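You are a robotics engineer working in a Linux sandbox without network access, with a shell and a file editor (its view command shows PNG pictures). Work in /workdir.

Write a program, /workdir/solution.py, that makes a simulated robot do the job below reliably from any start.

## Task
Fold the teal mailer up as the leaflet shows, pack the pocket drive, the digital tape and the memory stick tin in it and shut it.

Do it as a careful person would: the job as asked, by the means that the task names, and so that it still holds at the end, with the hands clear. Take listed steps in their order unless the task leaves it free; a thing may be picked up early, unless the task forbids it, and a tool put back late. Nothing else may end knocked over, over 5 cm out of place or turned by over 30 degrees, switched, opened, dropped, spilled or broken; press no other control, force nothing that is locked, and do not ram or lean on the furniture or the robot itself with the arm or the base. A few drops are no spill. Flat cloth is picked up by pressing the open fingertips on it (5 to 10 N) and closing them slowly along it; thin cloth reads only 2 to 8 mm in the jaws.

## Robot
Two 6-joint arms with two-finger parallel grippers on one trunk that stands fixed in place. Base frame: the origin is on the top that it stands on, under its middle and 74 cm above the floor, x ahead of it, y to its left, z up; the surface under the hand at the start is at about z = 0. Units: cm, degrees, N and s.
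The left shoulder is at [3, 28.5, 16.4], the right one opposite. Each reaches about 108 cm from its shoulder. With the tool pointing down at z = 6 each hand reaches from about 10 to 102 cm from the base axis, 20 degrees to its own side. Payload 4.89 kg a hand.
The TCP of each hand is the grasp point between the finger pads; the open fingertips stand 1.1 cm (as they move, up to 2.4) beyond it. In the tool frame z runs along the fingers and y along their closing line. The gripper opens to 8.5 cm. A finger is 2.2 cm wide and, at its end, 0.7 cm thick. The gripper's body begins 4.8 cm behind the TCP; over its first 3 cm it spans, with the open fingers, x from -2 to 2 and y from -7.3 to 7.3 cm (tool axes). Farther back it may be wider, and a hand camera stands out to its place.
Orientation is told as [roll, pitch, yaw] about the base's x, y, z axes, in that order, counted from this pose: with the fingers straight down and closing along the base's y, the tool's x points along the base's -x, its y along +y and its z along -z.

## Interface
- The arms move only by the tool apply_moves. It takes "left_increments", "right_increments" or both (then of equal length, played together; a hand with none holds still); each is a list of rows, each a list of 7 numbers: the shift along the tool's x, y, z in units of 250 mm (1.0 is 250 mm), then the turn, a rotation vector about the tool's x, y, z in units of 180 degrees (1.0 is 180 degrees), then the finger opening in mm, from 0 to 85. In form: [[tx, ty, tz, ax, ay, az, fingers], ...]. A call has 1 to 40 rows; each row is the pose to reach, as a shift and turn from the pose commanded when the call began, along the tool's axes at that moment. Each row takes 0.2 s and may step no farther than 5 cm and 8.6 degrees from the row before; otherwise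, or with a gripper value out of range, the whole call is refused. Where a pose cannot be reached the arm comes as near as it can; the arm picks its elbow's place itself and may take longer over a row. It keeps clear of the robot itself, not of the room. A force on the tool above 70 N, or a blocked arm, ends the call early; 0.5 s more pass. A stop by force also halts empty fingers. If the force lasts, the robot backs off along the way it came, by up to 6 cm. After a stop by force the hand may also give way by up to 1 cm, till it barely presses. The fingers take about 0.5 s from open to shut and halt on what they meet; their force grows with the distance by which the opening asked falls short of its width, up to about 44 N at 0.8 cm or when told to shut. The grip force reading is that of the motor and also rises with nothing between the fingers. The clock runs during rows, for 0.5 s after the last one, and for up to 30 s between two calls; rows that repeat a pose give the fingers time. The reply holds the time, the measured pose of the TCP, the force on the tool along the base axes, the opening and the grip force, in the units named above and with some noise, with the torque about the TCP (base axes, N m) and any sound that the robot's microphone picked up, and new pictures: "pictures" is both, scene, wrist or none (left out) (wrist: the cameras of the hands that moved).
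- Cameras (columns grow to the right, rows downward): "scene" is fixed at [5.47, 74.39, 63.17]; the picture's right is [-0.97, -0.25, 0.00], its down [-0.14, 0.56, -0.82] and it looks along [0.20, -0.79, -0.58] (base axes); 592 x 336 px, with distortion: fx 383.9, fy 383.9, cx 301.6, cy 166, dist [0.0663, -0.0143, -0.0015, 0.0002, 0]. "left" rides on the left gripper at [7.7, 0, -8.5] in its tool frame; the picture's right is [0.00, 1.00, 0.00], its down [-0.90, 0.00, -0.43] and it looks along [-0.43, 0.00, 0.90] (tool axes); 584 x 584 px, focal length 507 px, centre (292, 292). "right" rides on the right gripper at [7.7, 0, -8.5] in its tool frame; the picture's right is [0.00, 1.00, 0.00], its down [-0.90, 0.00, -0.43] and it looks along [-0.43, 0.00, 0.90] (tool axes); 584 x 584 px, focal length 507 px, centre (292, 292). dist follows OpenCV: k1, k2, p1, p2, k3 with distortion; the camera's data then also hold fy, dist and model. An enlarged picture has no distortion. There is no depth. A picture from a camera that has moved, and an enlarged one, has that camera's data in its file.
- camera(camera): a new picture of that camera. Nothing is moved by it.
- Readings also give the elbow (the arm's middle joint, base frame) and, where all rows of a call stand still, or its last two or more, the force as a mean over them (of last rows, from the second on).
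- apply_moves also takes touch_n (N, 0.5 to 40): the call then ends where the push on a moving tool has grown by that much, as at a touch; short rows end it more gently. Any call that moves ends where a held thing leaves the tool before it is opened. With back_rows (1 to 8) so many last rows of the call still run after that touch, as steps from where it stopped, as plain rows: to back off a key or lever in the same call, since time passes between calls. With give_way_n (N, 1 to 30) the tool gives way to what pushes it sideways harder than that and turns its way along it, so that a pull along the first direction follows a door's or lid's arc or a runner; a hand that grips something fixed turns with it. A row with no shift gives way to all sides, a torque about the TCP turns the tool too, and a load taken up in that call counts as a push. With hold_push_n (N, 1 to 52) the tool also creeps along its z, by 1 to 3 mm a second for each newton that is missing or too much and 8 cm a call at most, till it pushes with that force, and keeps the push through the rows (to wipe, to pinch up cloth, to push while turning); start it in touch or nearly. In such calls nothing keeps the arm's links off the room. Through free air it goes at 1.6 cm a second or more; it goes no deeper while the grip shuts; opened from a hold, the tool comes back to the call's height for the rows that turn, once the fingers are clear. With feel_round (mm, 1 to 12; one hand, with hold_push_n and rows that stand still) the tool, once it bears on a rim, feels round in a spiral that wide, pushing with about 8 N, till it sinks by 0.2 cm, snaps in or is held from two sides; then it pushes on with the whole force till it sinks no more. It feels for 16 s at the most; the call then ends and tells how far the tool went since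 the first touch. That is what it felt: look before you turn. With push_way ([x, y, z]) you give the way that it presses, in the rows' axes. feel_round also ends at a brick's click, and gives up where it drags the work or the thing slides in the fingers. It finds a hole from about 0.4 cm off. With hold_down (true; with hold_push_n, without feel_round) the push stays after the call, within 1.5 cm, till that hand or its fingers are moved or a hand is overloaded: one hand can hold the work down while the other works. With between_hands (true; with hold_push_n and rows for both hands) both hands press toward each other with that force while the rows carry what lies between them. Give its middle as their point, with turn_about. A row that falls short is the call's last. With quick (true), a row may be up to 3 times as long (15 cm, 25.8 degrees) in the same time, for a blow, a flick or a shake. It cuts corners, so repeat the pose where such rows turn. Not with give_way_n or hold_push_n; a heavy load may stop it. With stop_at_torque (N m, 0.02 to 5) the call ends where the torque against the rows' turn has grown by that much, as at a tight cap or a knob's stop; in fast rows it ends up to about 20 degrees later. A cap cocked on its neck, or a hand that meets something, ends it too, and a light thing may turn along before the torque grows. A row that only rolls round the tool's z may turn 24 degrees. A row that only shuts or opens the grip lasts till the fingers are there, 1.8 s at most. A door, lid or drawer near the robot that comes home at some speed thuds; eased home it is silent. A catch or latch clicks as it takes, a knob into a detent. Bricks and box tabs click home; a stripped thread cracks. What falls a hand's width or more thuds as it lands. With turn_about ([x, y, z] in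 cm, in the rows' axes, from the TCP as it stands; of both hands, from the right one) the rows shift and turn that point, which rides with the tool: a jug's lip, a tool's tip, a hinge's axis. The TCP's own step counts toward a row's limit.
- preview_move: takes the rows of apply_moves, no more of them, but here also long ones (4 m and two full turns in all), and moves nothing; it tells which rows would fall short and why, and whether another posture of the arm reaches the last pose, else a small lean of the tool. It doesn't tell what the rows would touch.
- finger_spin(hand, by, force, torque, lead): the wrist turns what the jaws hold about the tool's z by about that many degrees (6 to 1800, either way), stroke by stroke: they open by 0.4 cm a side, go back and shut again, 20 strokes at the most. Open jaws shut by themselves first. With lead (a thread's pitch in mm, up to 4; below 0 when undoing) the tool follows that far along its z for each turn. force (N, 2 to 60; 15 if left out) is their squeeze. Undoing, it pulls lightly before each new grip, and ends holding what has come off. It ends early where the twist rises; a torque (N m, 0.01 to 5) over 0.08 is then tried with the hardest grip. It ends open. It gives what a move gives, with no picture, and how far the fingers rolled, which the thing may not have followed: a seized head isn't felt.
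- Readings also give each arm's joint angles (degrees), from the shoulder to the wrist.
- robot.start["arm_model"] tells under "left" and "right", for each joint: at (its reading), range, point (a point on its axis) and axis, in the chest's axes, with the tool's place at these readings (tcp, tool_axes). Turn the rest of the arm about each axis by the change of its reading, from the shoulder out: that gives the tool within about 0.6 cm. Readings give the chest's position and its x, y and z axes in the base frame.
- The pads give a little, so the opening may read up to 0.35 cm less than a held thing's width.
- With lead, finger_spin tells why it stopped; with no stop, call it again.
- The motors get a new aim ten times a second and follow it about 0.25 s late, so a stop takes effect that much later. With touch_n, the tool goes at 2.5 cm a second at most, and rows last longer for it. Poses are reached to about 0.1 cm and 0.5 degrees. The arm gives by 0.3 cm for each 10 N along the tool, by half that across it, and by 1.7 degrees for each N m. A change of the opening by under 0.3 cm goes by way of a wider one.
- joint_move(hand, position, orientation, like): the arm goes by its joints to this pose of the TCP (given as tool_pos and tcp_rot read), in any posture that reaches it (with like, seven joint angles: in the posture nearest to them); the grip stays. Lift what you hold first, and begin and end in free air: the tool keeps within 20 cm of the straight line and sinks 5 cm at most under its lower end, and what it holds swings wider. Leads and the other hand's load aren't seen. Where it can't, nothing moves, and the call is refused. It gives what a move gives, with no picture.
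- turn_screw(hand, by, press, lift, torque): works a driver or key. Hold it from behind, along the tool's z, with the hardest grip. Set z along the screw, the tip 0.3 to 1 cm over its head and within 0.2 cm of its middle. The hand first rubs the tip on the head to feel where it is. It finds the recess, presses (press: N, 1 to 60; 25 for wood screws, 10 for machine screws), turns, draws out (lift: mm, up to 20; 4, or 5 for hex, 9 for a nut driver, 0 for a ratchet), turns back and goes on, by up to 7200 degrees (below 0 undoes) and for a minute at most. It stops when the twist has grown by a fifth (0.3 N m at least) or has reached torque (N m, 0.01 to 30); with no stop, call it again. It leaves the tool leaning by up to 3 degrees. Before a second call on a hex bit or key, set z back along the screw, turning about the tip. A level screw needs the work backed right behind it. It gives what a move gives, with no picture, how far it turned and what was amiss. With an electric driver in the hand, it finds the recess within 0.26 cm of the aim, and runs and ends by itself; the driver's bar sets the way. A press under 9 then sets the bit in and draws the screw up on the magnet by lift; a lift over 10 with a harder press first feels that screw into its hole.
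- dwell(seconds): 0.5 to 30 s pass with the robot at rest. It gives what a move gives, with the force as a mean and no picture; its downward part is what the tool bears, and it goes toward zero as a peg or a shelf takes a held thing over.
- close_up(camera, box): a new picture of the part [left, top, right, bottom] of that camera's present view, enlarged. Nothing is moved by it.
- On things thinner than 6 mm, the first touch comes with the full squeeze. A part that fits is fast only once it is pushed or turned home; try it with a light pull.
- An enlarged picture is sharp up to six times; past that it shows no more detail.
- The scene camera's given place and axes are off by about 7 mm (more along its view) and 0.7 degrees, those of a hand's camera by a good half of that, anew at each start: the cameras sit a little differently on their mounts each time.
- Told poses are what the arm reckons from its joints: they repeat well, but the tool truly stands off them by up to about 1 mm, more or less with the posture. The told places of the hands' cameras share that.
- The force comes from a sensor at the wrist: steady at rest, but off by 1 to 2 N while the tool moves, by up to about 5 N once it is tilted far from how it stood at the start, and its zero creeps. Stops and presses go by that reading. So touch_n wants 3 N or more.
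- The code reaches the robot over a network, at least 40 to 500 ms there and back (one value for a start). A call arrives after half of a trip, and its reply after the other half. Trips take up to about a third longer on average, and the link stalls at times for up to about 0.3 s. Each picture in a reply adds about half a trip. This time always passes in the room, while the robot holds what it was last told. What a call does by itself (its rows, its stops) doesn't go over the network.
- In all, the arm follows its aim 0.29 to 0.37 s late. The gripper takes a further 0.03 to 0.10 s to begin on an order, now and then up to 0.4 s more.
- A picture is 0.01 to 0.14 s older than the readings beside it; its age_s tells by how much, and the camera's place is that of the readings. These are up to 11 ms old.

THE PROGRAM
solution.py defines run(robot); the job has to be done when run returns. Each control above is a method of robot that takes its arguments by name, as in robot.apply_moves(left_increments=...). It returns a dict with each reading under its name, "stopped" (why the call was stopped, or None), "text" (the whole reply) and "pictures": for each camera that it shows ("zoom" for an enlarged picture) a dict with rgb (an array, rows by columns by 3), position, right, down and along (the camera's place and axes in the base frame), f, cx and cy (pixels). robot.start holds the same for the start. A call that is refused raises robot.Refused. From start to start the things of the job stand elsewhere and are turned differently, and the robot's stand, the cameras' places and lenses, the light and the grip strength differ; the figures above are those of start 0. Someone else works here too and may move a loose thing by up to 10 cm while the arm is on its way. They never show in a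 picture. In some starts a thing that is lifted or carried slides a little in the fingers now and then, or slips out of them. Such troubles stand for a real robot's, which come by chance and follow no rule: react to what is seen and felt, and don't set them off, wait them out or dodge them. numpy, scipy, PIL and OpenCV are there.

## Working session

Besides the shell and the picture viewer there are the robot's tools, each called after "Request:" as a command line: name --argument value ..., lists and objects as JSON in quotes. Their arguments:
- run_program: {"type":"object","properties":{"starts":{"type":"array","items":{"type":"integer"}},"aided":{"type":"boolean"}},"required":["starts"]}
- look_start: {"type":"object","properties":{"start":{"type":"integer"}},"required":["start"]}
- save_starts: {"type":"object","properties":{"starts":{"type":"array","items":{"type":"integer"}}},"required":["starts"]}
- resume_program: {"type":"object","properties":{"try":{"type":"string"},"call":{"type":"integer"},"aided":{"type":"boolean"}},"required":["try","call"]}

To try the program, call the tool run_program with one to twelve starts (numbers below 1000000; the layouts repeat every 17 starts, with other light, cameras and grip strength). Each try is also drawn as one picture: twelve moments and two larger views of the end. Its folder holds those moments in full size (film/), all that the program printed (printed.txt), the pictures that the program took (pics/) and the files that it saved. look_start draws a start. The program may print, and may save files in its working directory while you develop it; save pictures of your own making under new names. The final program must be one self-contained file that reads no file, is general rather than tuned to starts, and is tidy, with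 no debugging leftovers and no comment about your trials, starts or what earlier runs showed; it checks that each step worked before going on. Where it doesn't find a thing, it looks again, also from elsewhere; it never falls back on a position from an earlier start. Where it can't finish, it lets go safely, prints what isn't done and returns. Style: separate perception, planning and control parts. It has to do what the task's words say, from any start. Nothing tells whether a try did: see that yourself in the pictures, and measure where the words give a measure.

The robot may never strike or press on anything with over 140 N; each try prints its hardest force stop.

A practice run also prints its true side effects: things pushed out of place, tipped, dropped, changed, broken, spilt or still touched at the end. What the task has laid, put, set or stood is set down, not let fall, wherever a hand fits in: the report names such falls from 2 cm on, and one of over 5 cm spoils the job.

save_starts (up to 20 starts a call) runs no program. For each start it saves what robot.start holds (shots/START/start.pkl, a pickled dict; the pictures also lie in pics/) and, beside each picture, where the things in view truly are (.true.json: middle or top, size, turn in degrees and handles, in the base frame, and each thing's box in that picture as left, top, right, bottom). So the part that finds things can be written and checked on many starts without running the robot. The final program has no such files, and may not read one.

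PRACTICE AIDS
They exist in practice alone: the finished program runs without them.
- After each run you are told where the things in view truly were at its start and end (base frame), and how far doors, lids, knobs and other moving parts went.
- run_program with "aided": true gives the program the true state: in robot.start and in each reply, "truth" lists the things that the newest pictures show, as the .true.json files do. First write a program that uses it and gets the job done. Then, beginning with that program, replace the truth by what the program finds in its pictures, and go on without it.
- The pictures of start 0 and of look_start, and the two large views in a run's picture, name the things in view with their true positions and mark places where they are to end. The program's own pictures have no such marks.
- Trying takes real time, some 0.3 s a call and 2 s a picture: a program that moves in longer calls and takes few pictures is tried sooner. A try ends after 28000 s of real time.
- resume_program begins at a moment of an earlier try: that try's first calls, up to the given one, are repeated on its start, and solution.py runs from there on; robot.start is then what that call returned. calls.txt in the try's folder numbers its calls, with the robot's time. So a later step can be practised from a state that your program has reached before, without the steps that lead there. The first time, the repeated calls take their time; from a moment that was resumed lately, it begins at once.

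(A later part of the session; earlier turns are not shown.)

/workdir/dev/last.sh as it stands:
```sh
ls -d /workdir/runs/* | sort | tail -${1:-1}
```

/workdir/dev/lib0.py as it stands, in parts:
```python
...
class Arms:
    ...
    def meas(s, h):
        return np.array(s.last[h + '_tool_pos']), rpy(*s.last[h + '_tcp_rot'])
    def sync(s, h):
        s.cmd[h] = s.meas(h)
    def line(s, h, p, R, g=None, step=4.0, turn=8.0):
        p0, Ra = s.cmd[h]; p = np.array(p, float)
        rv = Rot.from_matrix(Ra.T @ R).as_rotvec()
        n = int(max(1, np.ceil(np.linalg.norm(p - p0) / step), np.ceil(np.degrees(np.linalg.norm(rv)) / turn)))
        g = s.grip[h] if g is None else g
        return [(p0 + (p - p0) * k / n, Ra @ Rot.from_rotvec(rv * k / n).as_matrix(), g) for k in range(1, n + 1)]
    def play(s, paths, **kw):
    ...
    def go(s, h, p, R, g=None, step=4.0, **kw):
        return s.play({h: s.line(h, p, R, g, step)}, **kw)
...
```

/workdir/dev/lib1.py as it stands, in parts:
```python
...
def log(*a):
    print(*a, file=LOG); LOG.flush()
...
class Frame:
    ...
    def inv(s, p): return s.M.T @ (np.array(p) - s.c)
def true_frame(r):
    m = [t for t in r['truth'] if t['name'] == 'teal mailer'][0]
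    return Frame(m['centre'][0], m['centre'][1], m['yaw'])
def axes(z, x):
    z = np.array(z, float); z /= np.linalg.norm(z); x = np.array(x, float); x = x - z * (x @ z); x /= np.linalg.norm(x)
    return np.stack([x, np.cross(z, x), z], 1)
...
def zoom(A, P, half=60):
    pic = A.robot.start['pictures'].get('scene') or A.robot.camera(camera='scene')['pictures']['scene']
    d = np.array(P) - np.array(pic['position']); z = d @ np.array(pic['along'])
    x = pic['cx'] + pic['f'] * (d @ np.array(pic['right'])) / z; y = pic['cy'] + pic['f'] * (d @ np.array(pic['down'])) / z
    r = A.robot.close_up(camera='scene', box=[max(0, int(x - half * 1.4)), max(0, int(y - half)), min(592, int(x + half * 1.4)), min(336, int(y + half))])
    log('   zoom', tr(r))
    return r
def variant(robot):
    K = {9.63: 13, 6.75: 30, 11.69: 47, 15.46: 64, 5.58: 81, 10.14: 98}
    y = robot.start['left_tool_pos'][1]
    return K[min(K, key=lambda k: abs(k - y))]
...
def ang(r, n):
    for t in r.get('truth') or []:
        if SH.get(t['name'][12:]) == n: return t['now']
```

Request:
run_program --starts '[13,30,47]' --aided true

```text
start 13: the program ran to its end; ended at 48 s after 23 calls; force stops 0; side effects: masters is still touched; picture: runs/008_start13/film.png
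truly, at the start (base frame, cm): teal mailer middle [17.7, 6.3, 0.2], turned 133.0 degrees; pocket drive middle [53.3, -15.2, 1.3], turned 125.0 degrees; teal mailer inside top [17.4, 6.0, 0.3], turned 133.0 degrees; digital tape middle [46.3, -20.2, 1.3], turned 125.0 degrees; memory stick tin middle [39.5, -25.0, 1.4], turned 125.0 degrees; outgoing tray middle [46.3, -20.2, 0.5], turned 125.0 degrees; teal mailer left front ear middle [33.0, 3.8, 0.2], turned to -0.0 degrees (shut 90.0, open 0.0); orange t-shirt middle [30.7, -48.3, 3.9], its own corners (two of the hem, then the upper outer ends) [[24.8, -42.5, 0.7], [31.8, -46.2, 0.6], [25.5, -56.7, 0.6], [30.8, -38.7, 0.8]], the middle of its top edge [34.3, -58.2, 0.7], 17% lying open; shirt basket middle [29.4, -48.4, 3.0], turned 140.0 degrees; teal mailer left inner wall middle [32.0, -9.2, 0.2], turned to 0.0 degrees (shut 90.0, open 0.0); teal mailer left wall top middle [29.4, -6.4, 0.2], turned to 0.0 degrees (shut 90.0, open 0.0); teal mailer front wall middle [24.8, 12.9, 0.2], turned to 0.0 degrees (shut 90.0, open 0.0); teal mailer left outer wall middle [26.8, -3.5, 0.2], turned to 0.0 degrees (shut 90.0, open 0.0)
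truly, at the end (base frame, cm): teal mailer middle [19.7, 4.5, 0.2], turned 131.0 degrees; pocket drive middle [53.3, -15.2, 1.3], turned 125.0 degrees; teal mailer inside top [19.4, 4.2, 0.3], turned 131.0 degrees; digital tape middle [46.3, -20.2, 1.3], turned 125.0 degrees; memory stick tin middle [39.5, -25.0, 1.4], turned 125.0 degrees; teal mailer right front ear middle [18.8, 20.0, 0.2], turned to 0.1 degrees (shut 90.0, open 0.0); teal mailer left outer wall middle [28.5, -5.6, 0.2], turned to 0.0 degrees (shut 90.0, open 0.0); teal mailer front wall middle [27.0, 10.9, 0.2], turned to 0.0 degrees (shut 90.0, open 0.0); teal mailer back wall middle [12.4, -1.9, 0.2], turned to 0.0 degrees (shut 90.0, open 0.0); teal mailer left back ear middle [20.6, -11.1, 0.2], turned to 0.5 degrees (shut 90.0, open 0.0); teal mailer right outer wall middle [10.9, 14.5, 0.2], turned to 0.1 degrees (shut 90.0, open 0.0); teal mailer left wall top middle [31.1, -8.5, 0.2], turned to 0.0 degrees (shut 90.0, open 0.0); teal mailer left front ear middle [35.0, 1.6, 0.2], turned to 0.3 degrees (shut 90.0, open 0.0); teal mailer left inner wall middle [33.6, -11.4, 0.2], turned to -0.0 degrees (shut 90.0, open 0.0); teal mailer right inner wall middle [5.8, 20.3, 0.2], turned to 0.0 degrees (shut 90.0, open 0.0); teal mailer left lid wing middle [12.7, -16.8, 0.2], turned to 0.3 degrees (shut 90.0, open 0.0)
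truly, parts that move: teal mailer left front ear turns from 90 (shut) to 0 (open) degrees: -0 at the start, -0 to 0.3 on the way, 0.3 at the end; teal mailer left inner wall turns from 90 (shut) to 0 (open) degrees: 0 at the start, -0.1 to 0 on the way, -0 at the end; teal mailer left wall top turns from 90 (shut) to 0 (open) degrees: 0 at the start, -0.1 to 0 on the way, 0 at the end; teal mailer front wall turns from 90 (shut) to 0 (open) degrees: 0 at the start, 0 to 12.5 on the way, 0 at the end; teal mailer left outer wall turns from 90 (shut) to 0 (open) degrees: 0 at the start, 0 to 0.4 on the way, 0 at the end; teal mailer back wall turns from 90 (shut) to 0 (open) degrees: -0 at the start, -0 to -0 on the way, 0 at the end; teal mailer left back ear turns from 90 (shut) to 0 (open) degrees: 0 at the start, 0 to 0.5 on the way, 0.5 at the end; teal mailer right front ear turns from 90 (shut) to 0 (open) degrees: -0 at the start, -0 to 0.1 on the way, 0.1 at the end

start 30: the program ran to its end; ended at 44 s after 23 calls; force stops 0; side effects: masters is still touched; picture: runs/008_start30/film.png
truly, at the start (base frame, cm): teal mailer middle [17.7, 6.3, 0.2], turned 133.0 degrees; pocket drive middle [53.3, -15.2, 1.3], turned 125.0 degrees; teal mailer inside top [17.4, 6.0, 0.3], turned 133.0 degrees; digital tape middle [46.3, -20.2, 1.3], turned 125.0 degrees; memory stick tin middle [39.5, -25.0, 1.4], turned 125.0 degrees; teal mailer left front ear middle [33.0, 3.8, 0.2], turned to -0.0 degrees (shut 90.0, open 0.0); outgoing tray middle [46.3, -20.2, 0.5], turned 125.0 degrees; orange t-shirt middle [30.7, -48.3, 3.9], its own corners (two of the hem, then the upper outer ends) [[24.8, -42.5, 0.7], [31.8, -46.2, 0.6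], [25.5, -56.7, 0.6], [30.8, -38.7, 0.8]], the middle of its top edge [34.3, -58.2, 0.7], 17% lying open; teal mailer left inner wall middle [32.0, -9.2, 0.2], turned to 0.0 degrees (shut 90.0, open 0.0); teal mailer left wall top middle [29.4, -6.4, 0.2], turned to 0.0 degrees (shut 90.0, open 0.0); teal mailer left outer wall middle [26.8, -3.5, 0.2], turned to 0.0 degrees (shut 90.0, open 0.0); shirt basket middle [29.4, -48.4, 3.0], turned 140.0 degrees; teal mailer front wall middle [24.8, 12.9, 0.2], turned to 0.0 degrees (shut 90.0, open 0.0)
truly, at the end (base frame, cm): teal mailer middle [17.7, 6.2, 0.2], turned 132.0 degrees; pocket drive middle [53.3, -15.2, 1.3], turned 125.0 degrees; teal mailer inside top [17.4, 5.9, 0.3], turned 132.0 degrees; digital tape middle [46.3, -20.2, 1.3], turned 125.0 degrees; memory stick tin middle [39.5, -25.0, 1.4], turned 125.0 degrees; teal mailer left outer wall middle [26.7, -3.8, 0.2], turned to 0.0 degrees (shut 90.0, open 0.0); teal mailer right front ear middle [16.7, 21.7, 0.2], turned to 0.0 degrees (shut 90.0, open 0.0); teal mailer left wall top middle [29.3, -6.7, 0.2], turned to -0.0 degrees (shut 90.0, open 0.0); teal mailer left back ear middle [18.8, -9.3, 0.2], turned to 0.0 degrees (shut 90.0, open 0.0); teal mailer front wall middle [24.9, 12.7, 0.2], turned to 0.0 degrees (shut 90.0, open 0.0); teal mailer left front ear middle [33.1, 3.5, 0.2], turned to 0.0 degrees (shut 90.0, open 0.0); teal mailer back wall middle [10.5, -0.3, 0.2], turned to 0.0 degrees (shut 90.0, open 0.0); teal mailer left inner wall middle [31.8, -9.5, 0.2], turned to -0.0 degrees (shut 90.0, open 0.0); teal mailer right outer wall middle [8.8, 16.2, 0.2], turned to 0.0 degrees (shut 90.0, open 0.0); teal mailer right wall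 top middle [6.2, 19.1, 0.2], turned to 0.0 degrees (shut 90.0, open 0.0); teal mailer left lid wing middle [11.0, -15.1, 0.2], turned to 0.1 degrees (shut 90.0, open 0.0)
truly, parts that move: teal mailer left front ear turns from 90 (shut) to 0 (open) degrees: -0 at the start, -0 to -0 on the way, 0 at the end; teal mailer left inner wall turns from 90 (shut) to 0 (open) degrees: 0 at the start, 0 to 0 on the way, -0 at the end; teal mailer left wall top turns from 90 (shut) to 0 (open) degrees: 0 at the start, 0 to 0 on the way, -0 at the end; teal mailer left outer wall turns from 90 (shut) to 0 (open) degrees: 0 at the start, 0 to 0 on the way, 0 at the end; teal mailer front wall turns from 90 (shut) to 0 (open) degrees: 0 at the start, 0 to 4.5 on the way, 0 at the end; teal mailer back wall turns from 90 (shut) to 0 (open) degrees: -0 at the start, -0 to -0 on the way, 0 at the end; teal mailer left back ear turns from 90 (shut) to 0 (open) degrees: 0 at the start, 0 to 0 on the way, 0 at the end; teal mailer right front ear turns from 90 (shut) to 0 (open) degrees: -0 at the start, -0 to -0 on the way, 0 at the end

start 47: the program ran to its end; ended at 51 s after 23 calls; force stops 0; side effects: masters is still touched; picture: runs/008_start47/film.png
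truly, at the start (base frame, cm): teal mailer middle [17.7, 6.3, 0.2], turned 133.0 degrees; pocket drive middle [53.3, -15.2, 1.3], turned 125.0 degrees; teal mailer inside top [17.4, 6.0, 0.3], turned 133.0 degrees; digital tape middle [46.3, -20.2, 1.3], turned 125.0 degrees; memory stick tin middle [39.5, -25.0, 1.4], turned 125.0 degrees; orange t-shirt middle [30.7, -48.3, 3.9], its own corners (two of the hem, then the upper outer ends) [[24.8, -42.5, 0.7], [31.8, -46.2, 0.6], [25.5, -56.7, 0.6], [30.8, -38.7, 0.8]], the middle of its top edge [34.3, -58.2, 0.7], 17% lying open; outgoing tray middle [46.3, -20.2, 0.5], turned 125.0 degrees; shirt basket middle [29.4, -48.4, 3.0], turned 140.0 degrees; teal mailer left front ear middle [33.0, 3.8, 0.2], turned to -0.0 degrees (shut 90.0, open 0.0); teal mailer front wall middle [24.8, 12.9, 0.2], turned to 0.0 degrees (shut 90.0, open 0.0); teal mailer left inner wall middle [32.0, -9.2, 0.2], turned to 0.0 degrees (shut 90.0, open 0.0); teal mailer left wall top middle [29.4, -6.4, 0.2], turned to 0.0 degrees (shut 90.0, open 0.0); teal mailer left outer wall middle [26.8, -3.5, 0.2], turned to 0.0 degrees (shut 90.0, open 0.0)
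truly, at the end (base frame, cm): teal mailer middle [18.3, 6.3, 0.2], turned 129.0 degrees; pocket drive middle [53.3, -15.2, 1.3], turned 125.0 degrees; teal mailer inside top [18.0, 6.1, 0.3], turned 129.0 degrees; digital tape middle [46.3, -20.2, 1.3], turned 125.0 degrees; memory stick tin middle [39.5, -25.0, 1.4], turned 125.0 degrees; teal mailer left outer wall middle [26.8, -4.0, 0.2], turned to 0.0 degrees (shut 90.0, open 0.0); teal mailer right front ear middle [18.0, 21.9, 0.2], turned to 0.0 degrees (shut 90.0, open 0.0); teal mailer left wall top middle [29.3, -7.0, 0.2], turned to 0.0 degrees (shut 90.0, open 0.0); teal mailer front wall middle [25.8, 12.5, 0.2], turned to 0.0 degrees (shut 90.0, open 0.0); teal mailer left back ear middle [18.7, -9.2, 0.2], turned to 0.0 degrees (shut 90.0, open 0.0); teal mailer left front ear middle [33.5, 2.9, 0.2], turned to 0.0 degrees (shut 90.0, open 0.0); teal mailer back wall middle [10.8, 0.2, 0.2], turned to 0.0 degrees (shut 90.0, open 0.0); teal mailer left inner wall middle [31.7, -10.0, 0.2], turned to -0.0 degrees (shut 90.0, open 0.0); teal mailer right outer wall middle [9.8, 16.7, 0.2], turned to -0.0 degrees (shut 90.0, open 0.0); teal mailer right wall top middle [7.4, 19.7, 0.2], turned to 0.0 degrees (shut 90.0, open 0.0); teal mailer left lid wing middle [10.6, -14.7, 0.2], turned to 0.0 degrees (shut 90.0, open 0.0)
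truly, parts that move: teal mailer left front ear turns from 90 (shut) to 0 (open) degrees: -0 at the start, -0 to -0 on the way, 0 at the end; teal mailer front wall turns from 90 (shut) to 0 (open) degrees: 0 at the start, 0 to 4.3 on the way, 0 at the end; teal mailer left inner wall turns from 90 (shut) to 0 (open) degrees: 0 at the start, 0 to 0 on the way, -0 at the end; teal mailer left wall top turns from 90 (shut) to 0 (open) degrees: 0 at the start, 0 to 0 on the way, 0 at the end; teal mailer left outer wall turns from 90 (shut) to 0 (open) degrees: 0 at the start, 0 to 0 on the way, 0 at the end; teal mailer back wall turns from 90 (shut) to 0 (open) degrees: -0 at the start, -0 to -0 on the way, 0 at the end; teal mailer left back ear turns from 90 (shut) to 0 (open) degrees: 0 at the start, 0 to 0 on the way, 0 at the end; teal mailer right front ear turns from 90 (shut) to 0 (open) degrees: -0 at the start, -0 to -0 on the way, 0 at the end
```

```bash
cd /workdir; for D in $(dev/last.sh 3); do echo $D; cat $D/log.txt | cut -c1-130 | grep -v zoom; done
```

```text
/workdir/runs/008_start13
press [-3.01  2.93  1.79] [-2.2  1.3 19.7] [0. 0.] 133.0 
drag [-2.96  0.16  1.75] [-1.   7.4 20.2] [ 0.1 -1.5] 133.0 
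drag [-2.99 -3.06  1.83] [-0.7  6.6 18.4] [ 0.2 -3.2] 134.0 
drag [-0.23 -3.21  1.41] [-6.7 -0.2 13.5] [ 1.8 -3.3] 134.0 
drag [ 0.2  -2.98  1.12] [-0.8 -1.6 12.1] [ 1.8 -3.3] 134.0 
drag [0.   0.06 0.08] [-0.6 -0.9  7.7] [ 1.7 -2.1] 132.0 
drag [-2.93  2.94 -1.14] [ 3.5 -2.1 15.1] [-0.8  0.2] 131.0 
touch [  6.93 -13.93   0.02] [-0.2 -0.2  0.3] F 0.2  the force on the tool changed
edge [  6.94 -13.79   0.01] [ 0.  -0.3  0.4] F 0.3 the force on the tool changed 
a0 [  7.   -13.66   0.01] [ 1.8 -7.4  0.2] F 0.3 
a5 [  7.06 -13.58   0.6 ] [ 1.4 -4.5 -1.2] F 4.8 
a12 [  7.03 -13.43   1.58] [ 3.8 -5.5  4. ] F 12.5 
a20 [  6.91 -12.83   2.56] [-0.2  2.   5.2] F 0.0 
a28 [  6.9  -12.11   3.43] [0.4 3.2 8.5] F 0.0 
a36 [  6.91 -11.48   4.3 ] [ 3.1  4.8 11.8] F 0.0 
let go [  6.95 -13.69   5.09] [1.2 1.2 2.4] F 0.0 
/workdir/runs/008_start30
press [-3.04  2.99  2.66] [-0.1  3.   9.4] [0. 0.] 133.0 
drag [-2.97  0.02  2.66] [ 0.5  5.2 10.6] [ 0.1 -1.2] 133.0 
drag [-2.98 -3.05  2.67] [-0.2  3.   7.1] [ 0.2 -3. ] 134.0 
drag [-0.07 -3.02  2.67] [-3.4  0.   7. ] [ 1.9 -3.3] 134.0 
drag [ 0.05 -3.05  2.67] [-3.  -0.2  9.7] [ 1.9 -3.3] 134.0 
drag [ 0.05 -0.08  2.67] [-1.2 -2.4  9.3] [ 1.8 -1.7] 133.0 
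drag [-2.85  3.11  2.68] [ 2.9 -2.9  9.4] [0. 0.] 131.0 
touch [  7.07 -13.98  -0.02] [ 0.8  0.1 -0.9] F 0.1  the force on the tool changed
edge [  7.02 -13.19   0.02] [ 0.4 -0.9 -0.3] F 0.1  the force on the tool changed
a0 [  7.05 -13.01  -0.  ] [ 3.6 -6.8  1.9] F 0.0 
a5 [  7.05 -12.97   0.57] [ 2.4 -5.6 -1.1] F 4.5 
a12 [  7.   -12.64   1.42] [ 0.4 -0.2  0.5] F 0.0 
a20 [  7.06 -11.62   2.19] [-1.  -0.3  1.8] F 0.0 
a28 [  7.05 -10.93   2.91] [-0.4 -0.9  2.2] F 0.0 
a36 [  7.02 -10.12   3.65] [-0.7 -1.   2.2] F 0.0 
let go [  7.04 -12.13   4.69] [-0.1 -0.6  2.6] F 0.0 
/workdir/runs/008_start47
press [-2.96  3.01  1.31] [-1.   2.6  7.9] [0. 0.] 133.0 
drag [-3.06 -0.01  1.32] [0.  3.4 7.1] [-0.  -1.6] 133.0 
drag [-2.97 -2.97  1.29] [-0.   3.2  7.6] [ 0.1 -3.3] 134.0 
drag [-0.04 -3.09  1.26] [-3.2  0.7  7.2] [ 1.9 -3.5] 134.0 
drag [ 0.06 -3.01  1.22] [ 0.7 -0.3  8.6] [ 1.9 -3.5] 134.0 
drag [ 0.09 -2.03  1.31] [-0.2  0.3  2.2] [ 1.8 -3.1] 133.0 stopped in row 7 (right hand): the held thing left the tool;
drag [-2.95  2.76  1.25] [ 1.9 -2.6  7.6] [-0.4 -0.6] 129.0 
touch [  6.99 -13.94   0.  ] [0.2 0.2 0.4] F 0.1 the force on the tool changed 
edge [  7.02 -13.28   0.03] [ 0.3 -0.5 -0.1] F 0.1  the force on the tool changed
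a0 [  7.06 -13.18   0.05] [ 3.  -6.5  0.3] F 0.2 
a5 [  7.05 -13.12   0.61] [-0.5 -3.7 -1. ] F 4.3 
a12 [  7.   -12.84   1.49] [-0.2  0.  -0.2] F 0.0 
a20 [  7.09 -11.7    2.16] [-0.1 -0.3 -0.3] F 0.0 
a28 [  7.05 -10.48   2.7 ] [-0.1 -0.4 -0.6] F 0.0 
a36 [ 7.04 -9.26  3.1 ] [-0.4 -0.6 -0.7] F 0.0 
let go [  7.05 -11.19   4.13] [-0.1  0.2 -0.8] F 0.0 
```

```bash
cd /workdir
cat dev/lib0.py dev/lib1.py > solution.py; cat >> solution.py <<'EOF'
def run(robot):
    A = Arms(robot); F = true_frame(robot.start); V = variant(robot)
    narrow, N, pre, over, n = {13: (0, 15, 0.3, 1.0, 10), 30: (1, 25, 0.4, 0.6, 10), 47: (0, 25, 0.4, 0.6, 5)}[V]
    def lift(h, o, d, hinge, L, name, top, hx):
        """d: outward direction (box frame)"""
        nonlocal F
        F = true_frame(A.last)
        d = np.array([*d, 0.0]); e = np.cross([0,0,1], d); up = np.array([0,0,1.0])
        Ro = F.M @ axes(-up + 0.3*d, hx)
        Rb = axes(-up, d if narrow else e)
        off = Rb.T @ (-d * (1.1 if narrow else 0.65)) + [0,0,2.4]
        def pose(r, z, lean=0):
            R = F.M @ Rot.from_rotvec(e * np.radians(lean)).as_matrix() @ Rb
            return F.p(*(d*r + up*z)) - R @ off, R
        def cur():
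            p = F.inv(A.meas(h)[0] + A.meas(h)[1] @ off); return np.array([p @ d, p[2]])
        def rp(tag):
            r = A.last; f = F.M.T @ r[h+'_contact_force']; G = true_frame(r)
            log(tag, np.round(cur(),2), np.round([f@d, f@e, f[2]],1), [ang(r,k) for k in name], np.round(F.inv(G.c)[:2],1), G.yaw, (r['stopped'] or '')[30:60])
        A.play({o: A.line(o, F.p(*(-d*4+up*10)), Ro, 0), h: A.line(h, *pose(hinge+L+0.7, 8), 0)})
        A.play({o: A.line(o, F.p(*(-d*4+up*3.1)), Ro, 0, 2), h: A.line(h, *pose(hinge+L+0.7, 0.2), 0, 2)})
        A.play({o: [(*A.cmd[o], 0)]*6}, hold_push_n=N, hold_down=True, push_way=(Ro.T @ [0,0,-1]).tolist())
        A.go(h, *pose(hinge+L+0.7,-0.3), step=0.04, touch_n=3); rp('touch')
        z = cur()[1]
        A.go(h, *pose(hinge+L-0.7,z), step=0.08, touch_n=4); rp('edge')
        r0 = cur()[0]
        path = [(*pose(r0 - pre*k/2, z), 0) for k in (1,2)]
        for k in range(1, n+1):
            t = np.radians(top) * k / n
            path.append((*pose(r0 - pre - L*(1-np.cos(t)) - over*k/n, z + L*np.sin(t)), 0))
        A.play({h: path}); rp('arc')
        c = cur()
        A.go(h, *pose(c[0]+3, c[1]), step=1); rp('let go')
        zoom(A, F.p(*(d*hinge)), 55)
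        a = sum(ang(A.last, k) or 0 for k in name)
        if a > 8:
            F = true_frame(A.last); t = np.radians(a)
            A.go(h, *pose(hinge+L+2, 1.6, 30), step=1)
            A.go(h, *pose(hinge+4.5, 1.6, 30), step=0.5); rp('under')
            A.go(h, *pose(hinge+3, 4, 30), step=0.5); rp('up')
            for r, zz in ((0.15, 4.5), (-1.5, 4.3), (-3, 3.5), (-4, 2.5)):
                A.go(h, *pose(hinge+r, zz, 30), step=0.8); rp(f'push{r}')
                A.go(h, *pose(hinge+4, zz, 30), step=2); rp(f'released')
            zoom(A, F.p(*(d*hinge)), 55)
            A.last = robot.dwell(seconds=3); rp('3s')
        A.sync(o)
        A.play({k: A.line(k, [*A.cmd[k][0][:2], 14], A.cmd[k][1]) for k in (h, o)})
    lift('left', 'right', (0,-1), 6.15, 7.1, ['F'], 45, [-1,0,0])
    A.go('right', F.p(-20,0,14), A.cmd['right'][1])
    lift('right', 'left', (-1,0), 17.3, 7.15, ['lo','lt','li'], 60, [1,0,0])
EOF
```

```text
(no output)
```

Request:
run_program --starts '[13,30,47]' --aided true

```text
start 13: the program ran to its end; ended at 42 s after 19 calls; force stops 0; side effects: none; picture: runs/009_start13/film.png
truly, at the start (base frame, cm): teal mailer middle [17.7, 6.3, 0.2], turned 133.0 degrees; pocket drive middle [53.3, -15.2, 1.3], turned 125.0 degrees; teal mailer inside top [17.4, 6.0, 0.3], turned 133.0 degrees; digital tape middle [46.3, -20.2, 1.3], turned 125.0 degrees; memory stick tin middle [39.5, -25.0, 1.4], turned 125.0 degrees; outgoing tray middle [46.3, -20.2, 0.5], turned 125.0 degrees; teal mailer left front ear middle [33.0, 3.8, 0.2], turned to -0.0 degrees (shut 90.0, open 0.0); orange t-shirt middle [30.7, -48.3, 3.9], its own corners (two of the hem, then the upper outer ends) [[24.8, -42.5, 0.7], [31.8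, -46.2, 0.6], [25.5, -56.7, 0.6], [30.8, -38.7, 0.8]], the middle of its top edge [34.3, -58.2, 0.7], 17% lying open; shirt basket middle [29.4, -48.4, 3.0], turned 140.0 degrees; teal mailer left inner wall middle [32.0, -9.2, 0.2], turned to 0.0 degrees (shut 90.0, open 0.0); teal mailer left wall top middle [29.4, -6.4, 0.2], turned to 0.0 degrees (shut 90.0, open 0.0); teal mailer front wall middle [24.8, 12.9, 0.2], turned to 0.0 degrees (shut 90.0, open 0.0); teal mailer left outer wall middle [26.8, -3.5, 0.2], turned to 0.0 degrees (shut 90.0, open 0.0)
truly, at the end (base frame, cm): teal mailer middle [17.7, 6.2, 0.2], turned 133.0 degrees; pocket drive middle [53.3, -15.2, 1.3], turned 125.0 degrees; teal mailer inside top [17.4, 6.0, 0.3], turned 133.0 degrees; digital tape middle [46.3, -20.2, 1.3], turned 125.0 degrees; memory stick tin middle [39.5, -25.0, 1.4], turned 125.0 degrees; teal mailer left inner wall middle [32.0, -9.2, 0.2], turned to 0.0 degrees (shut 90.0, open 0.0); teal mailer left wall top middle [29.4, -6.4, 0.2], turned to -0.0 degrees (shut 90.0, open 0.0); teal mailer right outer wall middle [8.5, 16.1, 0.2], turned to 0.1 degrees (shut 90.0, open 0.0); teal mailer left outer wall middle [26.8, -3.6, 0.2], turned to 0.0 degrees (shut 90.0, open 0.0); teal mailer back wall middle [10.5, -0.4, 0.2], turned to 0.0 degrees (shut 90.0, open 0.0); teal mailer front wall middle [24.7, 12.8, 0.2], turned to 0.0 degrees (shut 90.0, open 0.0); teal mailer right back ear middle [2.3, 8.7, 0.2], turned to 0.0 degrees (shut 90.0, open 0.0); teal mailer right front ear middle [16.3, 21.7, 0.2], turned to 0.0 degrees (shut 90.0, open 0.0); teal mailer right wall top middle [5.9, 18.9, 0.2], turned to -0.0 degrees (shut 90.0, open 0.0); teal mailer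 left front ear middle [33.0, 3.8, 0.2], turned to 0.0 degrees (shut 90.0, open 0.0); teal mailer left back ear middle [19.0, -9.2, 0.2], turned to 0.0 degrees (shut 90.0, open 0.0)
truly, parts that move: teal mailer left front ear turns from 90 (shut) to 0 (open) degrees: -0 at the start, -0 to -0 on the way, 0 at the end; teal mailer left inner wall turns from 90 (shut) to 0 (open) degrees: 0 at the start, 0 to 0 on the way, 0 at the end; teal mailer left wall top turns from 90 (shut) to 0 (open) degrees: 0 at the start, 0 to 0 on the way, -0 at the end; teal mailer front wall turns from 90 (shut) to 0 (open) degrees: 0 at the start, 0 to 0 on the way, 0 at the end; teal mailer left outer wall turns from 90 (shut) to 0 (open) degrees: 0 at the start, 0 to 0 on the way, 0 at the end; teal mailer back wall turns from 90 (shut) to 0 (open) degrees: -0 at the start, -0 to -0 on the way, 0 at the end; teal mailer right front ear turns from 90 (shut) to 0 (open) degrees: -0 at the start, -0 to -0 on the way, 0 at the end; teal mailer right back ear turns from 90 (shut) to 0 (open) degrees: 0 at the start, 0 to 0 on the way, 0 at the end

start 30: the program ran to its end; ended at 64 s after 32 calls; force stops 0; side effects: none; picture: runs/009_start30/film.png
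truly, at the start (base frame, cm): teal mailer middle [17.7, 6.3, 0.2], turned 133.0 degrees; pocket drive middle [53.3, -15.2, 1.3], turned 125.0 degrees; teal mailer inside top [17.4, 6.0, 0.3], turned 133.0 degrees; digital tape middle [46.3, -20.2, 1.3], turned 125.0 degrees; memory stick tin middle [39.5, -25.0, 1.4], turned 125.0 degrees; teal mailer left front ear middle [33.0, 3.8, 0.2], turned to -0.0 degrees (shut 90.0, open 0.0); outgoing tray middle [46.3, -20.2, 0.5], turned 125.0 degrees; orange t-shirt middle [30.7, -48.3, 3.9], its own corners (two of the hem, then the upper outer ends) [[24.8, -42.5, 0.7], [31.8, -46.2, 0.6], [25.5, -56.7, 0.6], [30.8, -38.7, 0.8]], the middle of its top edge [34.3, -58.2, 0.7], 17% lying open; teal mailer left inner wall middle [32.0, -9.2, 0.2], turned to 0.0 degrees (shut 90.0, open 0.0); teal mailer left wall top middle [29.4, -6.4, 0.2], turned to 0.0 degrees (shut 90.0, open 0.0); teal mailer left outer wall middle [26.8, -3.5, 0.2], turned to 0.0 degrees (shut 90.0, open 0.0); shirt basket middle [29.4, -48.4, 3.0], turned 140.0 degrees; teal mailer front wall middle [24.8, 12.9, 0.2], turned to 0.0 degrees (shut 90.0, open 0.0)
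truly, at the end (base frame, cm): teal mailer middle [17.6, 6.3, 0.2], turned 133.0 degrees; pocket drive middle [53.3, -15.2, 1.3], turned 125.0 degrees; teal mailer inside top [17.4, 6.0, 0.3], turned 133.0 degrees; digital tape middle [46.3, -20.2, 1.3], turned 125.0 degrees; memory stick tin middle [39.5, -25.0, 1.4], turned 125.0 degrees; teal mailer left inner wall middle [30.2, -7.2, 3.6], turned to 75.2 degrees (shut 90.0, open 0.0); teal mailer left wall top middle [29.4, -6.4, 0.2], turned to 1.4 degrees (shut 90.0, open 0.0); teal mailer right outer wall middle [8.5, 16.1, 0.2], turned to 0.1 degrees (shut 90.0, open 0.0); teal mailer front wall middle [24.7, 12.8, 0.3], turned to 2.0 degrees (shut 90.0, open 0.0); teal mailer back wall middle [10.5, -0.4, 0.2], turned to 0.0 degrees (shut 90.0, open 0.0); teal mailer left outer wall middle [26.8, -3.6, 0.2], turned to 0.0 degrees (shut 90.0, open 0.0); teal mailer right front ear middle [16.3, 21.7, 0.3], turned to -0.0 degrees (shut 90.0, open 0.0); teal mailer right back ear middle [2.3, 8.7, 0.2], turned to 0.0 degrees (shut 90.0, open 0.0); teal mailer right wall top middle [5.9, 18.9, 0.2], turned to -0.0 degrees (shut 90.0, open 0.0); teal mailer left front ear middle [33.0, 3.8, 0.3], turned to -0.0 degrees (shut 90.0, open 0.0); teal mailer left back ear middle [19.0, -9.2, 0.2], turned to 0.0 degrees (shut 90.0, open 0.0)
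truly, parts that move: teal mailer left front ear turns from 90 (shut) to 0 (open) degrees: -0 at the start, -0 to -0 on the way, -0 at the end; teal mailer left inner wall turns from 90 (shut) to 0 (open) degrees: 0 at the start, 0 to 149 on the way, 75.2 at the end; teal mailer left wall top turns from 90 (shut) to 0 (open) degrees: 0 at the start, 0 to 12.6 on the way, 1.4 at the end; teal mailer left outer wall turns from 90 (shut) to 0 (open) degrees: 0 at the start, -0.1 to 9.2 on the way, 0 at the end; teal mailer front wall turns from 90 (shut) to 0 (open) degrees: 0 at the start, 0 to 2 on the way, 2 at the end; teal mailer back wall turns from 90 (shut) to 0 (open) degrees: -0 at the start, -0 to -0 on the way, 0 at the end; teal mailer right back ear turns from 90 (shut) to 0 (open) degrees: 0 at the start, 0 to 0 on the way, 0 at the end; teal mailer left back ear turns from 90 (shut) to 0 (open) degrees: 0 at the start, 0 to 0 on the way, 0 at the end

start 47: the program ran to its end; ended at 59 s after 32 calls; force stops 0; side effects: none; picture: runs/009_start47/film.png
truly, at the start (base frame, cm): teal mailer middle [17.7, 6.3, 0.2], turned 133.0 degrees; pocket drive middle [53.3, -15.2, 1.3], turned 125.0 degrees; teal mailer inside top [17.4, 6.0, 0.3], turned 133.0 degrees; digital tape middle [46.3, -20.2, 1.3], turned 125.0 degrees; memory stick tin middle [39.5, -25.0, 1.4], turned 125.0 degrees; orange t-shirt middle [30.7, -48.3, 3.9], its own corners (two of the hem, then the upper outer ends) [[24.8, -42.5, 0.7], [31.8, -46.2, 0.6], [25.5, -56.7, 0.6], [30.8, -38.7, 0.8]], the middle of its top edge [34.3, -58.2, 0.7], 17% lying open; outgoing tray middle [46.3, -20.2, 0.5], turned 125.0 degrees; shirt basket middle [29.4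, -48.4, 3.0], turned 140.0 degrees; teal mailer left front ear middle [33.0, 3.8, 0.2], turned to -0.0 degrees (shut 90.0, open 0.0); teal mailer front wall middle [24.8, 12.9, 0.2], turned to 0.0 degrees (shut 90.0, open 0.0); teal mailer left inner wall middle [32.0, -9.2, 0.2], turned to 0.0 degrees (shut 90.0, open 0.0); teal mailer left wall top middle [29.4, -6.4, 0.2], turned to 0.0 degrees (shut 90.0, open 0.0); teal mailer left outer wall middle [26.8, -3.5, 0.2], turned to 0.0 degrees (shut 90.0, open 0.0)
truly, at the end (base frame, cm): teal mailer middle [17.4, 6.0, 0.2], turned 133.0 degrees; pocket drive middle [53.3, -15.2, 1.3], turned 125.0 degrees; teal mailer inside top [17.1, 5.7, 0.3], turned 133.0 degrees; digital tape middle [46.3, -20.2, 1.3], turned 125.0 degrees; memory stick tin middle [39.5, -25.0, 1.4], turned 125.0 degrees; teal mailer front wall middle [22.8, 11.0, 3.5], turned to 70.6 degrees (shut 90.0, open 0.0); teal mailer left inner wall middle [31.7, -9.5, 0.2], turned to 0.0 degrees (shut 90.0, open 0.0); teal mailer right front ear middle [14.5, 20.0, 3.4], turned to -0.4 degrees (shut 90.0, open 0.0); teal mailer left wall top middle [29.1, -6.7, 0.2], turned to -0.0 degrees (shut 90.0, open 0.0); teal mailer left front ear middle [31.1, 1.9, 3.4], turned to -0.4 degrees (shut 90.0, open 0.0); teal mailer right outer wall middle [8.4, 15.9, 0.2], turned to 0.1 degrees (shut 90.0, open 0.0); teal mailer left outer wall middle [26.5, -3.8, 0.2], turned to 0.0 degrees (shut 90.0, open 0.0); teal mailer back wall middle [10.3, -0.6, 0.2], turned to 0.0 degrees (shut 90.0, open 0.0); teal mailer right back ear middle [2.1, 8.6, 0.2], turned to 0.0 degrees (shut 90.0, open 0.0); teal mailer right wall top middle [5.7, 18.7, 0.2], turned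 to -0.1 degrees (shut 90.0, open 0.0); teal mailer left back ear middle [18.7, -9.5, 0.2], turned to 0.1 degrees (shut 90.0, open 0.0)
truly, parts that move: teal mailer left front ear turns from 90 (shut) to 0 (open) degrees: -0 at the start, -10.7 to -0 on the way, -0.4 at the end; teal mailer front wall turns from 90 (shut) to 0 (open) degrees: 0 at the start, 0 to 140.9 on the way, 70.6 at the end; teal mailer left inner wall turns from 90 (shut) to 0 (open) degrees: 0 at the start, 0 to 0 on the way, 0 at the end; teal mailer left wall top turns from 90 (shut) to 0 (open) degrees: 0 at the start, -0.1 to 0 on the way, -0 at the end; teal mailer left outer wall turns from 90 (shut) to 0 (open) degrees: 0 at the start, 0 to 0.1 on the way, 0 at the end; teal mailer back wall turns from 90 (shut) to 0 (open) degrees: -0 at the start, -0 to -0 on the way, 0 at the end; teal mailer right front ear turns from 90 (shut) to 0 (open) degrees: -0 at the start, -10.7 to -0 on the way, -0.4 at the end; teal mailer right back ear turns from 90 (shut) to 0 (open) degrees: 0 at the start, 0 to 0 on the way, 0 at the end
```

```bash
cd /workdir; for D in $(dev/last.sh 3); do echo $D; cat $D/log.txt | cut -c1-130 | grep -v zoom; done
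```

```text
/workdir/runs/009_start13
touch [13.9  0. ] [ 0.1 -0.1  0.1] [-0.0] [0. 0.] 133.0 the force on the tool changed 
edge [13.17  0.01] [ 1.9 -0.   0. ] [0.0] [0. 0.] 133.0  the force on the tool changed
arc [9.8  5.02] [ 0.3  0.  -0.2] [0.0] [0. 0.] 133.0 
let go [12.73  5.06] [-0.2 -0.6 -0.4] [0.0] [0. 0.] 133.0 
touch [23.34  0.36] [ 0.5 -0.1  1. ] [0.0, -0.0, -0.0] [-0.1 -0. ] 133.0  the force on the tool changed
edge [23.19  0.4 ] [-0.   0.4  0.1] [0.0, -0.0, -0.0] [-0.1 -0. ] 133.0 
arc [18.27  6.81] [ 0.7  0.  -0.8] [0.0, -0.0, 0.0] [-0.1 -0. ] 133.0 
let go [21.06  6.89] [-0.1 -0.  -0.6] [0.0, -0.0, 0.0] [-0.1 -0. ] 133.0 
/workdir/runs/009_start30
touch [13.94 -0.02] [ 0.4  0.2 -0.2] [-0.0] [0. 0.] 133.0 the force on the tool changed 
edge [12.56  0.  ] [-0.7  0.6 -0.8] [-0.0] [0. 0.] 133.0 
arc [9.44 5.02] [-0.3 -0.  -0.6] [1.9] [0. 0.] 133.0 
let go [12.4   5.03] [-0.1 -0.4 -0.7] [1.9] [0. 0.] 133.0 
touch [25.19 -0.02] [-0.2 -0.1  1.7] [0.0, -0.0, -0.0] [-0.1  0.1] 133.0  the force on the tool changed
edge [24.57  0.  ] [ 0.6 -0.3 -0.1] [0.1, -0.0, -0.0] [-0.1  0.1] 133.0 : the force on the tool change
arc [20.17  6.51] [ 6.1  0.8 11.2] [-0.1, 4.6, 64.4] [0.1 0.1] 133.0 
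let go [23.1   6.43] [-0.6 -0.  -0.3] [0.0, 0.3, 29.1] [0.1 0.1] 133.0 
under [21.77  1.62] [0.8 0.5 0. ] [1.6, 1.9, 32.5] [0. 0.] 133.0 
up [20.29  3.95] [ 0.5  0.2 -0.2] [8.0, 4.5, 40.1] [0. 0.] 133.0 
push0.15 [17.44  4.55] [3.  0.7 0.7] [9.2, 12.6, 72.2] [0. 0.] 133.0 
released [21.26  4.44] [-0.2  0.3  0.1] [4.8, 3.7, 41.5] [0. 0.] 133.0 
push-1.5 [15.82  4.25] [2.6 1.2 0.1] [8.2, 12.0, 103.4] [0. 0.] 133.0 
released [21.27  4.28] [-0.3  0.8 -0.1] [0.7, 1.3, 50.2] [0. 0.] 133.0 
push-3 [14.35  3.52] [2.2 0.6 0.6] [3.8, 9.2, 128.9] [0. 0.] 133.0 
released [21.25  3.48] [-0.6  0.7 -0.1] [0.0, 1.3, 64.3] [0. 0.] 133.0 
push-4 [13.34  2.49] [2.2 1.  1.8] [-0.0, 7.7, 149.0] [0. 0.] 133.0 
released [21.3   2.49] [-0.7  0.8  0.6] [0.0, 1.4, 75.3] [0. 0.] 133.0 
3s [21.29  2.48] [-0.7  0.5  0.4] [0.0, 1.4, 75.2] [-0.1  0.1] 133.0 
/workdir/runs/009_start47
touch [13.97 -0.02] [-0.3 -0.   0.4] [-0.0] [0. 0.] 133.0 the force on the tool changed 
edge [12.95  0.04] [-0.7 -0.4  0.1] [0.0] [0. 0.] 133.0  the force on the tool changed
arc [10.26  5.19] [11.2  0.5  6.7] [48.4] [0. 0.] 133.0 
let go [13.26  5.11] [-0.4 -0.1  0. ] [19.8] [0. 0.] 133.0 
under [11.49  1.92] [23.4  2.9  8.2] [24.9] [-0.   0.4] 133.0 
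up [9.65 4.29] [12.6  0.5  7.7] [51.6] [-0.   0.4] 133.0 
push0.15 [6.8  5.55] [10.8  7.8 35.1] [81.2] [-0.   0.4] 133.0 
released [10.14  4.43] [-0.4  0.7 -0.6] [46.8] [-0.   0.4] 133.0 
push-1.5 [4.77 4.29] [2.7 0.1 2.3] [103.4] [-0.   0.4] 133.0 
released [10.2   4.23] [-0.8  0.5 -0.3] [50.0] [-0.   0.4] 133.0 
push-3 [3.38 3.44] [4.6 0.8 0.2] [126.1] [-0.   0.4] 133.0 
released [10.19  3.45] [-1.   0.7 -0.1] [62.6] [-0.   0.4] 133.0 
push-4 [2.7  2.67] [16.5  0.6  5.9] [140.9] [-0.   0.4] 133.0 
released [10.13  2.41] [-0.9  0.7 -0.3] [70.6] [-0.   0.4] 133.0 
3s [10.14  2.42] [-0.8  0.9 -0.4] [70.6] [-0.   0.4] 133.0 
touch [23.36  0.34] [ 0.1 -0.1  1.1] [0.0, -0.0, 0.0] [0. 0.] 133.0  the force on the tool changed
edge [23.18  0.33] [-0.1 -0.2  0. ] [0.0, -0.0, 0.0] [0. 0.] 133.0 
arc [18.45  6.72] [-0.3 -0.5  0. ] [0.0, -0.0, 0.0] [0. 0.] 133.0 
let go [21.15  6.72] [0.2 0.4 0.2] [0.0, -0.0, 0.0] [0. 0.] 133.0 
```

```bash
cd /workdir
sed -n 19,26p runs/009_start47/calls.txt; cat dev/lib0.py dev/lib1.py > solution.py; cat >> solution.py <<'EOF'
def run(robot):
    A = Arms(robot); r = robot.camera(camera='scene'); robot.start['pictures'] = r['pictures']; F = true_frame(r)
    h, o = 'left', 'right'; up = np.array([0,0,1.0])
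    Ro = F.M @ axes([0.35,0,-1], [-1,0,0])
    R = F.M @ axes([-0.2,0,-1], [1,0,0])
    P = lambda v, z, u=4: (F.p(u,v,z) - R @ [0,0,2.4], R)
    def rp(tag):
        r = A.last; G = true_frame(r)
        log(tag, np.round(F.inv(A.meas(h)[0] + A.meas(h)[1] @ [0,0,2.4]),2), np.round(F.M.T @ r[h+'_contact_force'],1), [ang(r,k) for k in ('F','lfe','rfe')], np.round(F.inv(G.c)[:2],1), (r['stopped'] or '')[30:60])
    A.play({o: A.line(o, F.p(-7,9,10), Ro, 0), h: A.line(h, *P(-11,11), 0)})
    A.play({o: A.line(o, F.p(-7,9,3.2), Ro, 0, 2), h: A.line(h, *P(-11,5), 0, 2)})
    A.play({o: [(*A.cmd[o], 0)]*6}, hold_push_n=20, hold_down=True, push_way=(Ro.T @ [0,0,-1]).tolist())
    for z, wait in ((3.0, 0), (3.0, 10), (2.2, 0), (1.6, 0), (1.1, 0), (0.8, 0), (0.8, 8)):
        A.go(h, *P(-5,5), step=2); A.go(h, *P(-2,3.5), step=1); A.go(h, *P(-1.5,z), step=0.3, touch_n=15); rp(f'down{z}')
        if wait: robot.dwell(seconds=wait)
        A.go(h, *P(-3,6), step=1); A.go(h, *P(-11,6), step=2); rp('released')
    zoom(A, F.p(0,-6,3), 55)
    A.last = robot.dwell(seconds=8); rp('8s')
EOF
```

```text
19 38.1 s apply_moves
20 38.2 s close_up
21 41.8 s dwell
22 43.1 s apply_moves
23 45.0 s apply_moves
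24 47.7 s apply_moves
25 49.2 s apply_moves
26 51.2 s apply_moves
```

Request:
resume_program --try "009_start47" --call 22 --aided true

```text
start 47: the program ran to its end; ended at 129 s after 43 calls; force stops 0; side effects: masters back is still touched; picture: runs/010_start47/film.png
truly, at the start (base frame, cm): teal mailer middle [17.7, 6.3, 0.2], turned 133.0 degrees; pocket drive middle [53.3, -15.2, 1.3], turned 125.0 degrees; teal mailer inside top [17.4, 6.0, 0.3], turned 133.0 degrees; digital tape middle [46.3, -20.2, 1.3], turned 125.0 degrees; memory stick tin middle [39.5, -25.0, 1.4], turned 125.0 degrees; orange t-shirt middle [30.7, -48.3, 3.9], its own corners (two of the hem, then the upper outer ends) [[24.8, -42.5, 0.7], [31.8, -46.2, 0.6], [25.5, -56.7, 0.6], [30.8, -38.7, 0.8]], the middle of its top edge [34.3, -58.2, 0.7], 17% lying open; outgoing tray middle [46.3, -20.2, 0.5], turned 125.0 degrees; shirt basket middle [29.4, -48.4, 3.0], turned 140.0 degrees; teal mailer left front ear middle [33.0, 3.8, 0.2], turned to -0.0 degrees (shut 90.0, open 0.0); teal mailer front wall middle [24.8, 12.9, 0.2], turned to 0.0 degrees (shut 90.0, open 0.0); teal mailer left inner wall middle [32.0, -9.2, 0.2], turned to 0.0 degrees (shut 90.0, open 0.0); teal mailer left wall top middle [29.4, -6.4, 0.2], turned to 0.0 degrees (shut 90.0, open 0.0); teal mailer left outer wall middle [26.8, -3.5, 0.2], turned to 0.0 degrees (shut 90.0, open 0.0)
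truly, at the end (base frame, cm): teal mailer middle [16.2, 6.0, 0.2], turned 139.0 degrees; pocket drive middle [53.3, -15.2, 1.3], turned 125.0 degrees; teal mailer inside top [16.0, 5.7, 0.3], turned 139.0 degrees; digital tape middle [46.3, -20.2, 1.3], turned 125.0 degrees; memory stick tin middle [39.5, -25.0, 1.4], turned 125.0 degrees; teal mailer left back ear middle [19.1, -9.3, 0.2], turned to 0.2 degrees (shut 90.0, open 0.0); teal mailer back wall middle [9.8, -1.3, 0.2], turned to 0.0 degrees (shut 90.0, open 0.0); teal mailer front wall middle [20.5, 10.8, 3.7], turned to 85.3 degrees (shut 90.0, open 0.0); teal mailer left outer wall middle [26.3, -2.9, 0.2], turned to 0.1 degrees (shut 90.0, open 0.0); teal mailer left lid wing middle [12.0, -16.0, 0.2], turned to 0.1 degrees (shut 90.0, open 0.0); teal mailer right front ear middle [11.4, 19.1, 3.5], turned to -4.9 degrees (shut 90.0, open 0.0); teal mailer lid middle [3.5, -8.5, 0.2], turned to 0.1 degrees (shut 90.0, open 0.0); teal mailer left wall top middle [29.2, -5.4, 0.2], turned to -0.0 degrees (shut 90.0, open 0.0); teal mailer left front ear middle [29.8, 2.9, 3.5], turned to -4.9 degrees (shut 90.0, open 0.0); teal mailer left inner wall middle [32.1, -8.0, 0.2], turned to -0.0 degrees (shut 90.0, open 0.0); teal mailer right outer wall middle [6.2, 14.8, 0.2], turned to 0.1 degrees (shut 90.0, open 0.0)
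truly, parts that move: teal mailer left front ear turns from 90 (shut) to 0 (open) degrees: -0 at the start, -16.3 to -0 on the way, -4.9 at the end; teal mailer front wall turns from 90 (shut) to 0 (open) degrees: 0 at the start, 0 to 143.7 on the way, 85.3 at the end; teal mailer left inner wall turns from 90 (shut) to 0 (open) degrees: 0 at the start, 0 to 0 on the way, -0 at the end; teal mailer left wall top turns from 90 (shut) to 0 (open) degrees: 0 at the start, -0.1 to 0 on the way, -0 at the end; teal mailer left outer wall turns from 90 (shut) to 0 (open) degrees: 0 at the start, 0 to 0.3 on the way, 0.1 at the end; teal mailer back wall turns from 90 (shut) to 0 (open) degrees: -0 at the start, -0 to 2.2 on the way, 0 at the end; teal mailer right front ear turns from 90 (shut) to 0 (open) degrees: -0 at the start, -10.7 to -0 on the way, -4.9 at the end; teal mailer right back ear turns from 90 (shut) to 0 (open) degrees: 0 at the start, 0 to 0.4 on the way, 0.4 at the end
```

```bash
cd /workdir; for D in $(dev/last.sh 1); do echo $D; cat $D/log.txt | cut -c1-130 | grep -v zoom; done
```

```text
/workdir/runs/010_start47
down3.0 [ 4.07 -1.8   3.39] [  4.7 -12.1  11.5] [143.4, -12.3, None] [0.3 0.4] 
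released [  4.03 -11.03   6.02] [-0.4  0.5 -0.6] [71.4, -0.9, None] [0.3 0.5] 
down3.0 [ 4.11 -1.77  3.34] [  3.8 -10.5   8.8] [142.1, -9.6, None] [0.5 0.7] 
released [  3.99 -11.04   6.05] [ 0.3  0.4 -0.3] [85.3, -4.9, None] [0.5 0.7] 
down2.2 [ 3.98 -1.92  3.31] [ 0.9 -3.7  3.4] [141.3, -11.6, None] [0.5 0.7] the force on the tool changed 
released [  4.03 -10.99   5.77] [-0.2  0.3 -0.1] [85.3, -4.8, None] [0.5 0.7] 
down1.6 [ 4.04 -1.89  3.2 ] [ 1.3 -4.9  3.2] [141.4, -11.7, None] [0.6 0.8] the force on the tool changed 
released [  3.93 -11.02   5.86] [ 0.1 -0.1 -0.4] [85.3, -5.0, None] [0.7 0.7] 
down1.1 [ 3.95 -1.92  3.29] [ 1.5 -2.4  3.7] [140.4, -10.4, None] [0.8 0.8] the force on the tool changed 
released [  4.06 -11.01   5.87] [-0.   0.4 -0.7] [85.3, -4.9, None] [0.8 0.8] 
down0.8 [ 4.01 -1.94  3.19] [ 1.3 -3.1  4.3] [140.8, -10.5, None] [0.8 0.9] the force on the tool changed 
released [  4.03 -11.06   5.88] [ 0.1  0.1 -0.5] [85.3, -5.0, None] [0.8 0.8] 
down0.8 [ 4.01 -1.94  3.21] [ 1.5 -2.2  3.3] [140.3, -10.5, None] [0.8 0.9] the force on the tool changed 
released [  4.   -10.97   5.84] [ 0.4  0.3 -0.2] [85.3, -4.9, None] [0.8 0.9] 
8s [  4.   -10.96   5.84] [ 0.1  0.  -0.1] [85.3, -4.9, -4.9] [0.8 0.9] 
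```

```bash
cd /workdir; python3 - <<'EOF'
s=open('solution.py').read()
s=s.replace("((3.0, 0), (3.0, 10), (2.2, 0), (1.6, 0), (1.1, 0), (0.8, 0), (0.8, 8))","((4.0, 3), (4.0, 5), (4.0, 10), (4.0, 25))")
s=s.replace("A.go(h, *P(-5,5), step=2); A.go(h, *P(-2,3.5), step=1); A.go(h, *P(-1.5,z), step=0.3, touch_n=15); rp(f'down{z}')","A.go(h, *P(-2.5,z), step=2); rp(f'down{z}')")
s=s.replace("if wait: robot.dwell(seconds=wait)","A.last = robot.dwell(seconds=wait); rp(f'waited {wait}')")
s=s.replace("A.go(h, *P(-3,6), step=1); A.go(h, *P(-11,6), step=2); rp('released')","A.go(h, *P(-10,5), step=2); rp('released')")
s=s.replace("    A.last = robot.dwell(seconds=8); rp('8s')\n","")
open('solution.py','w').write(s)
EOF
```

```text
(no output)
```

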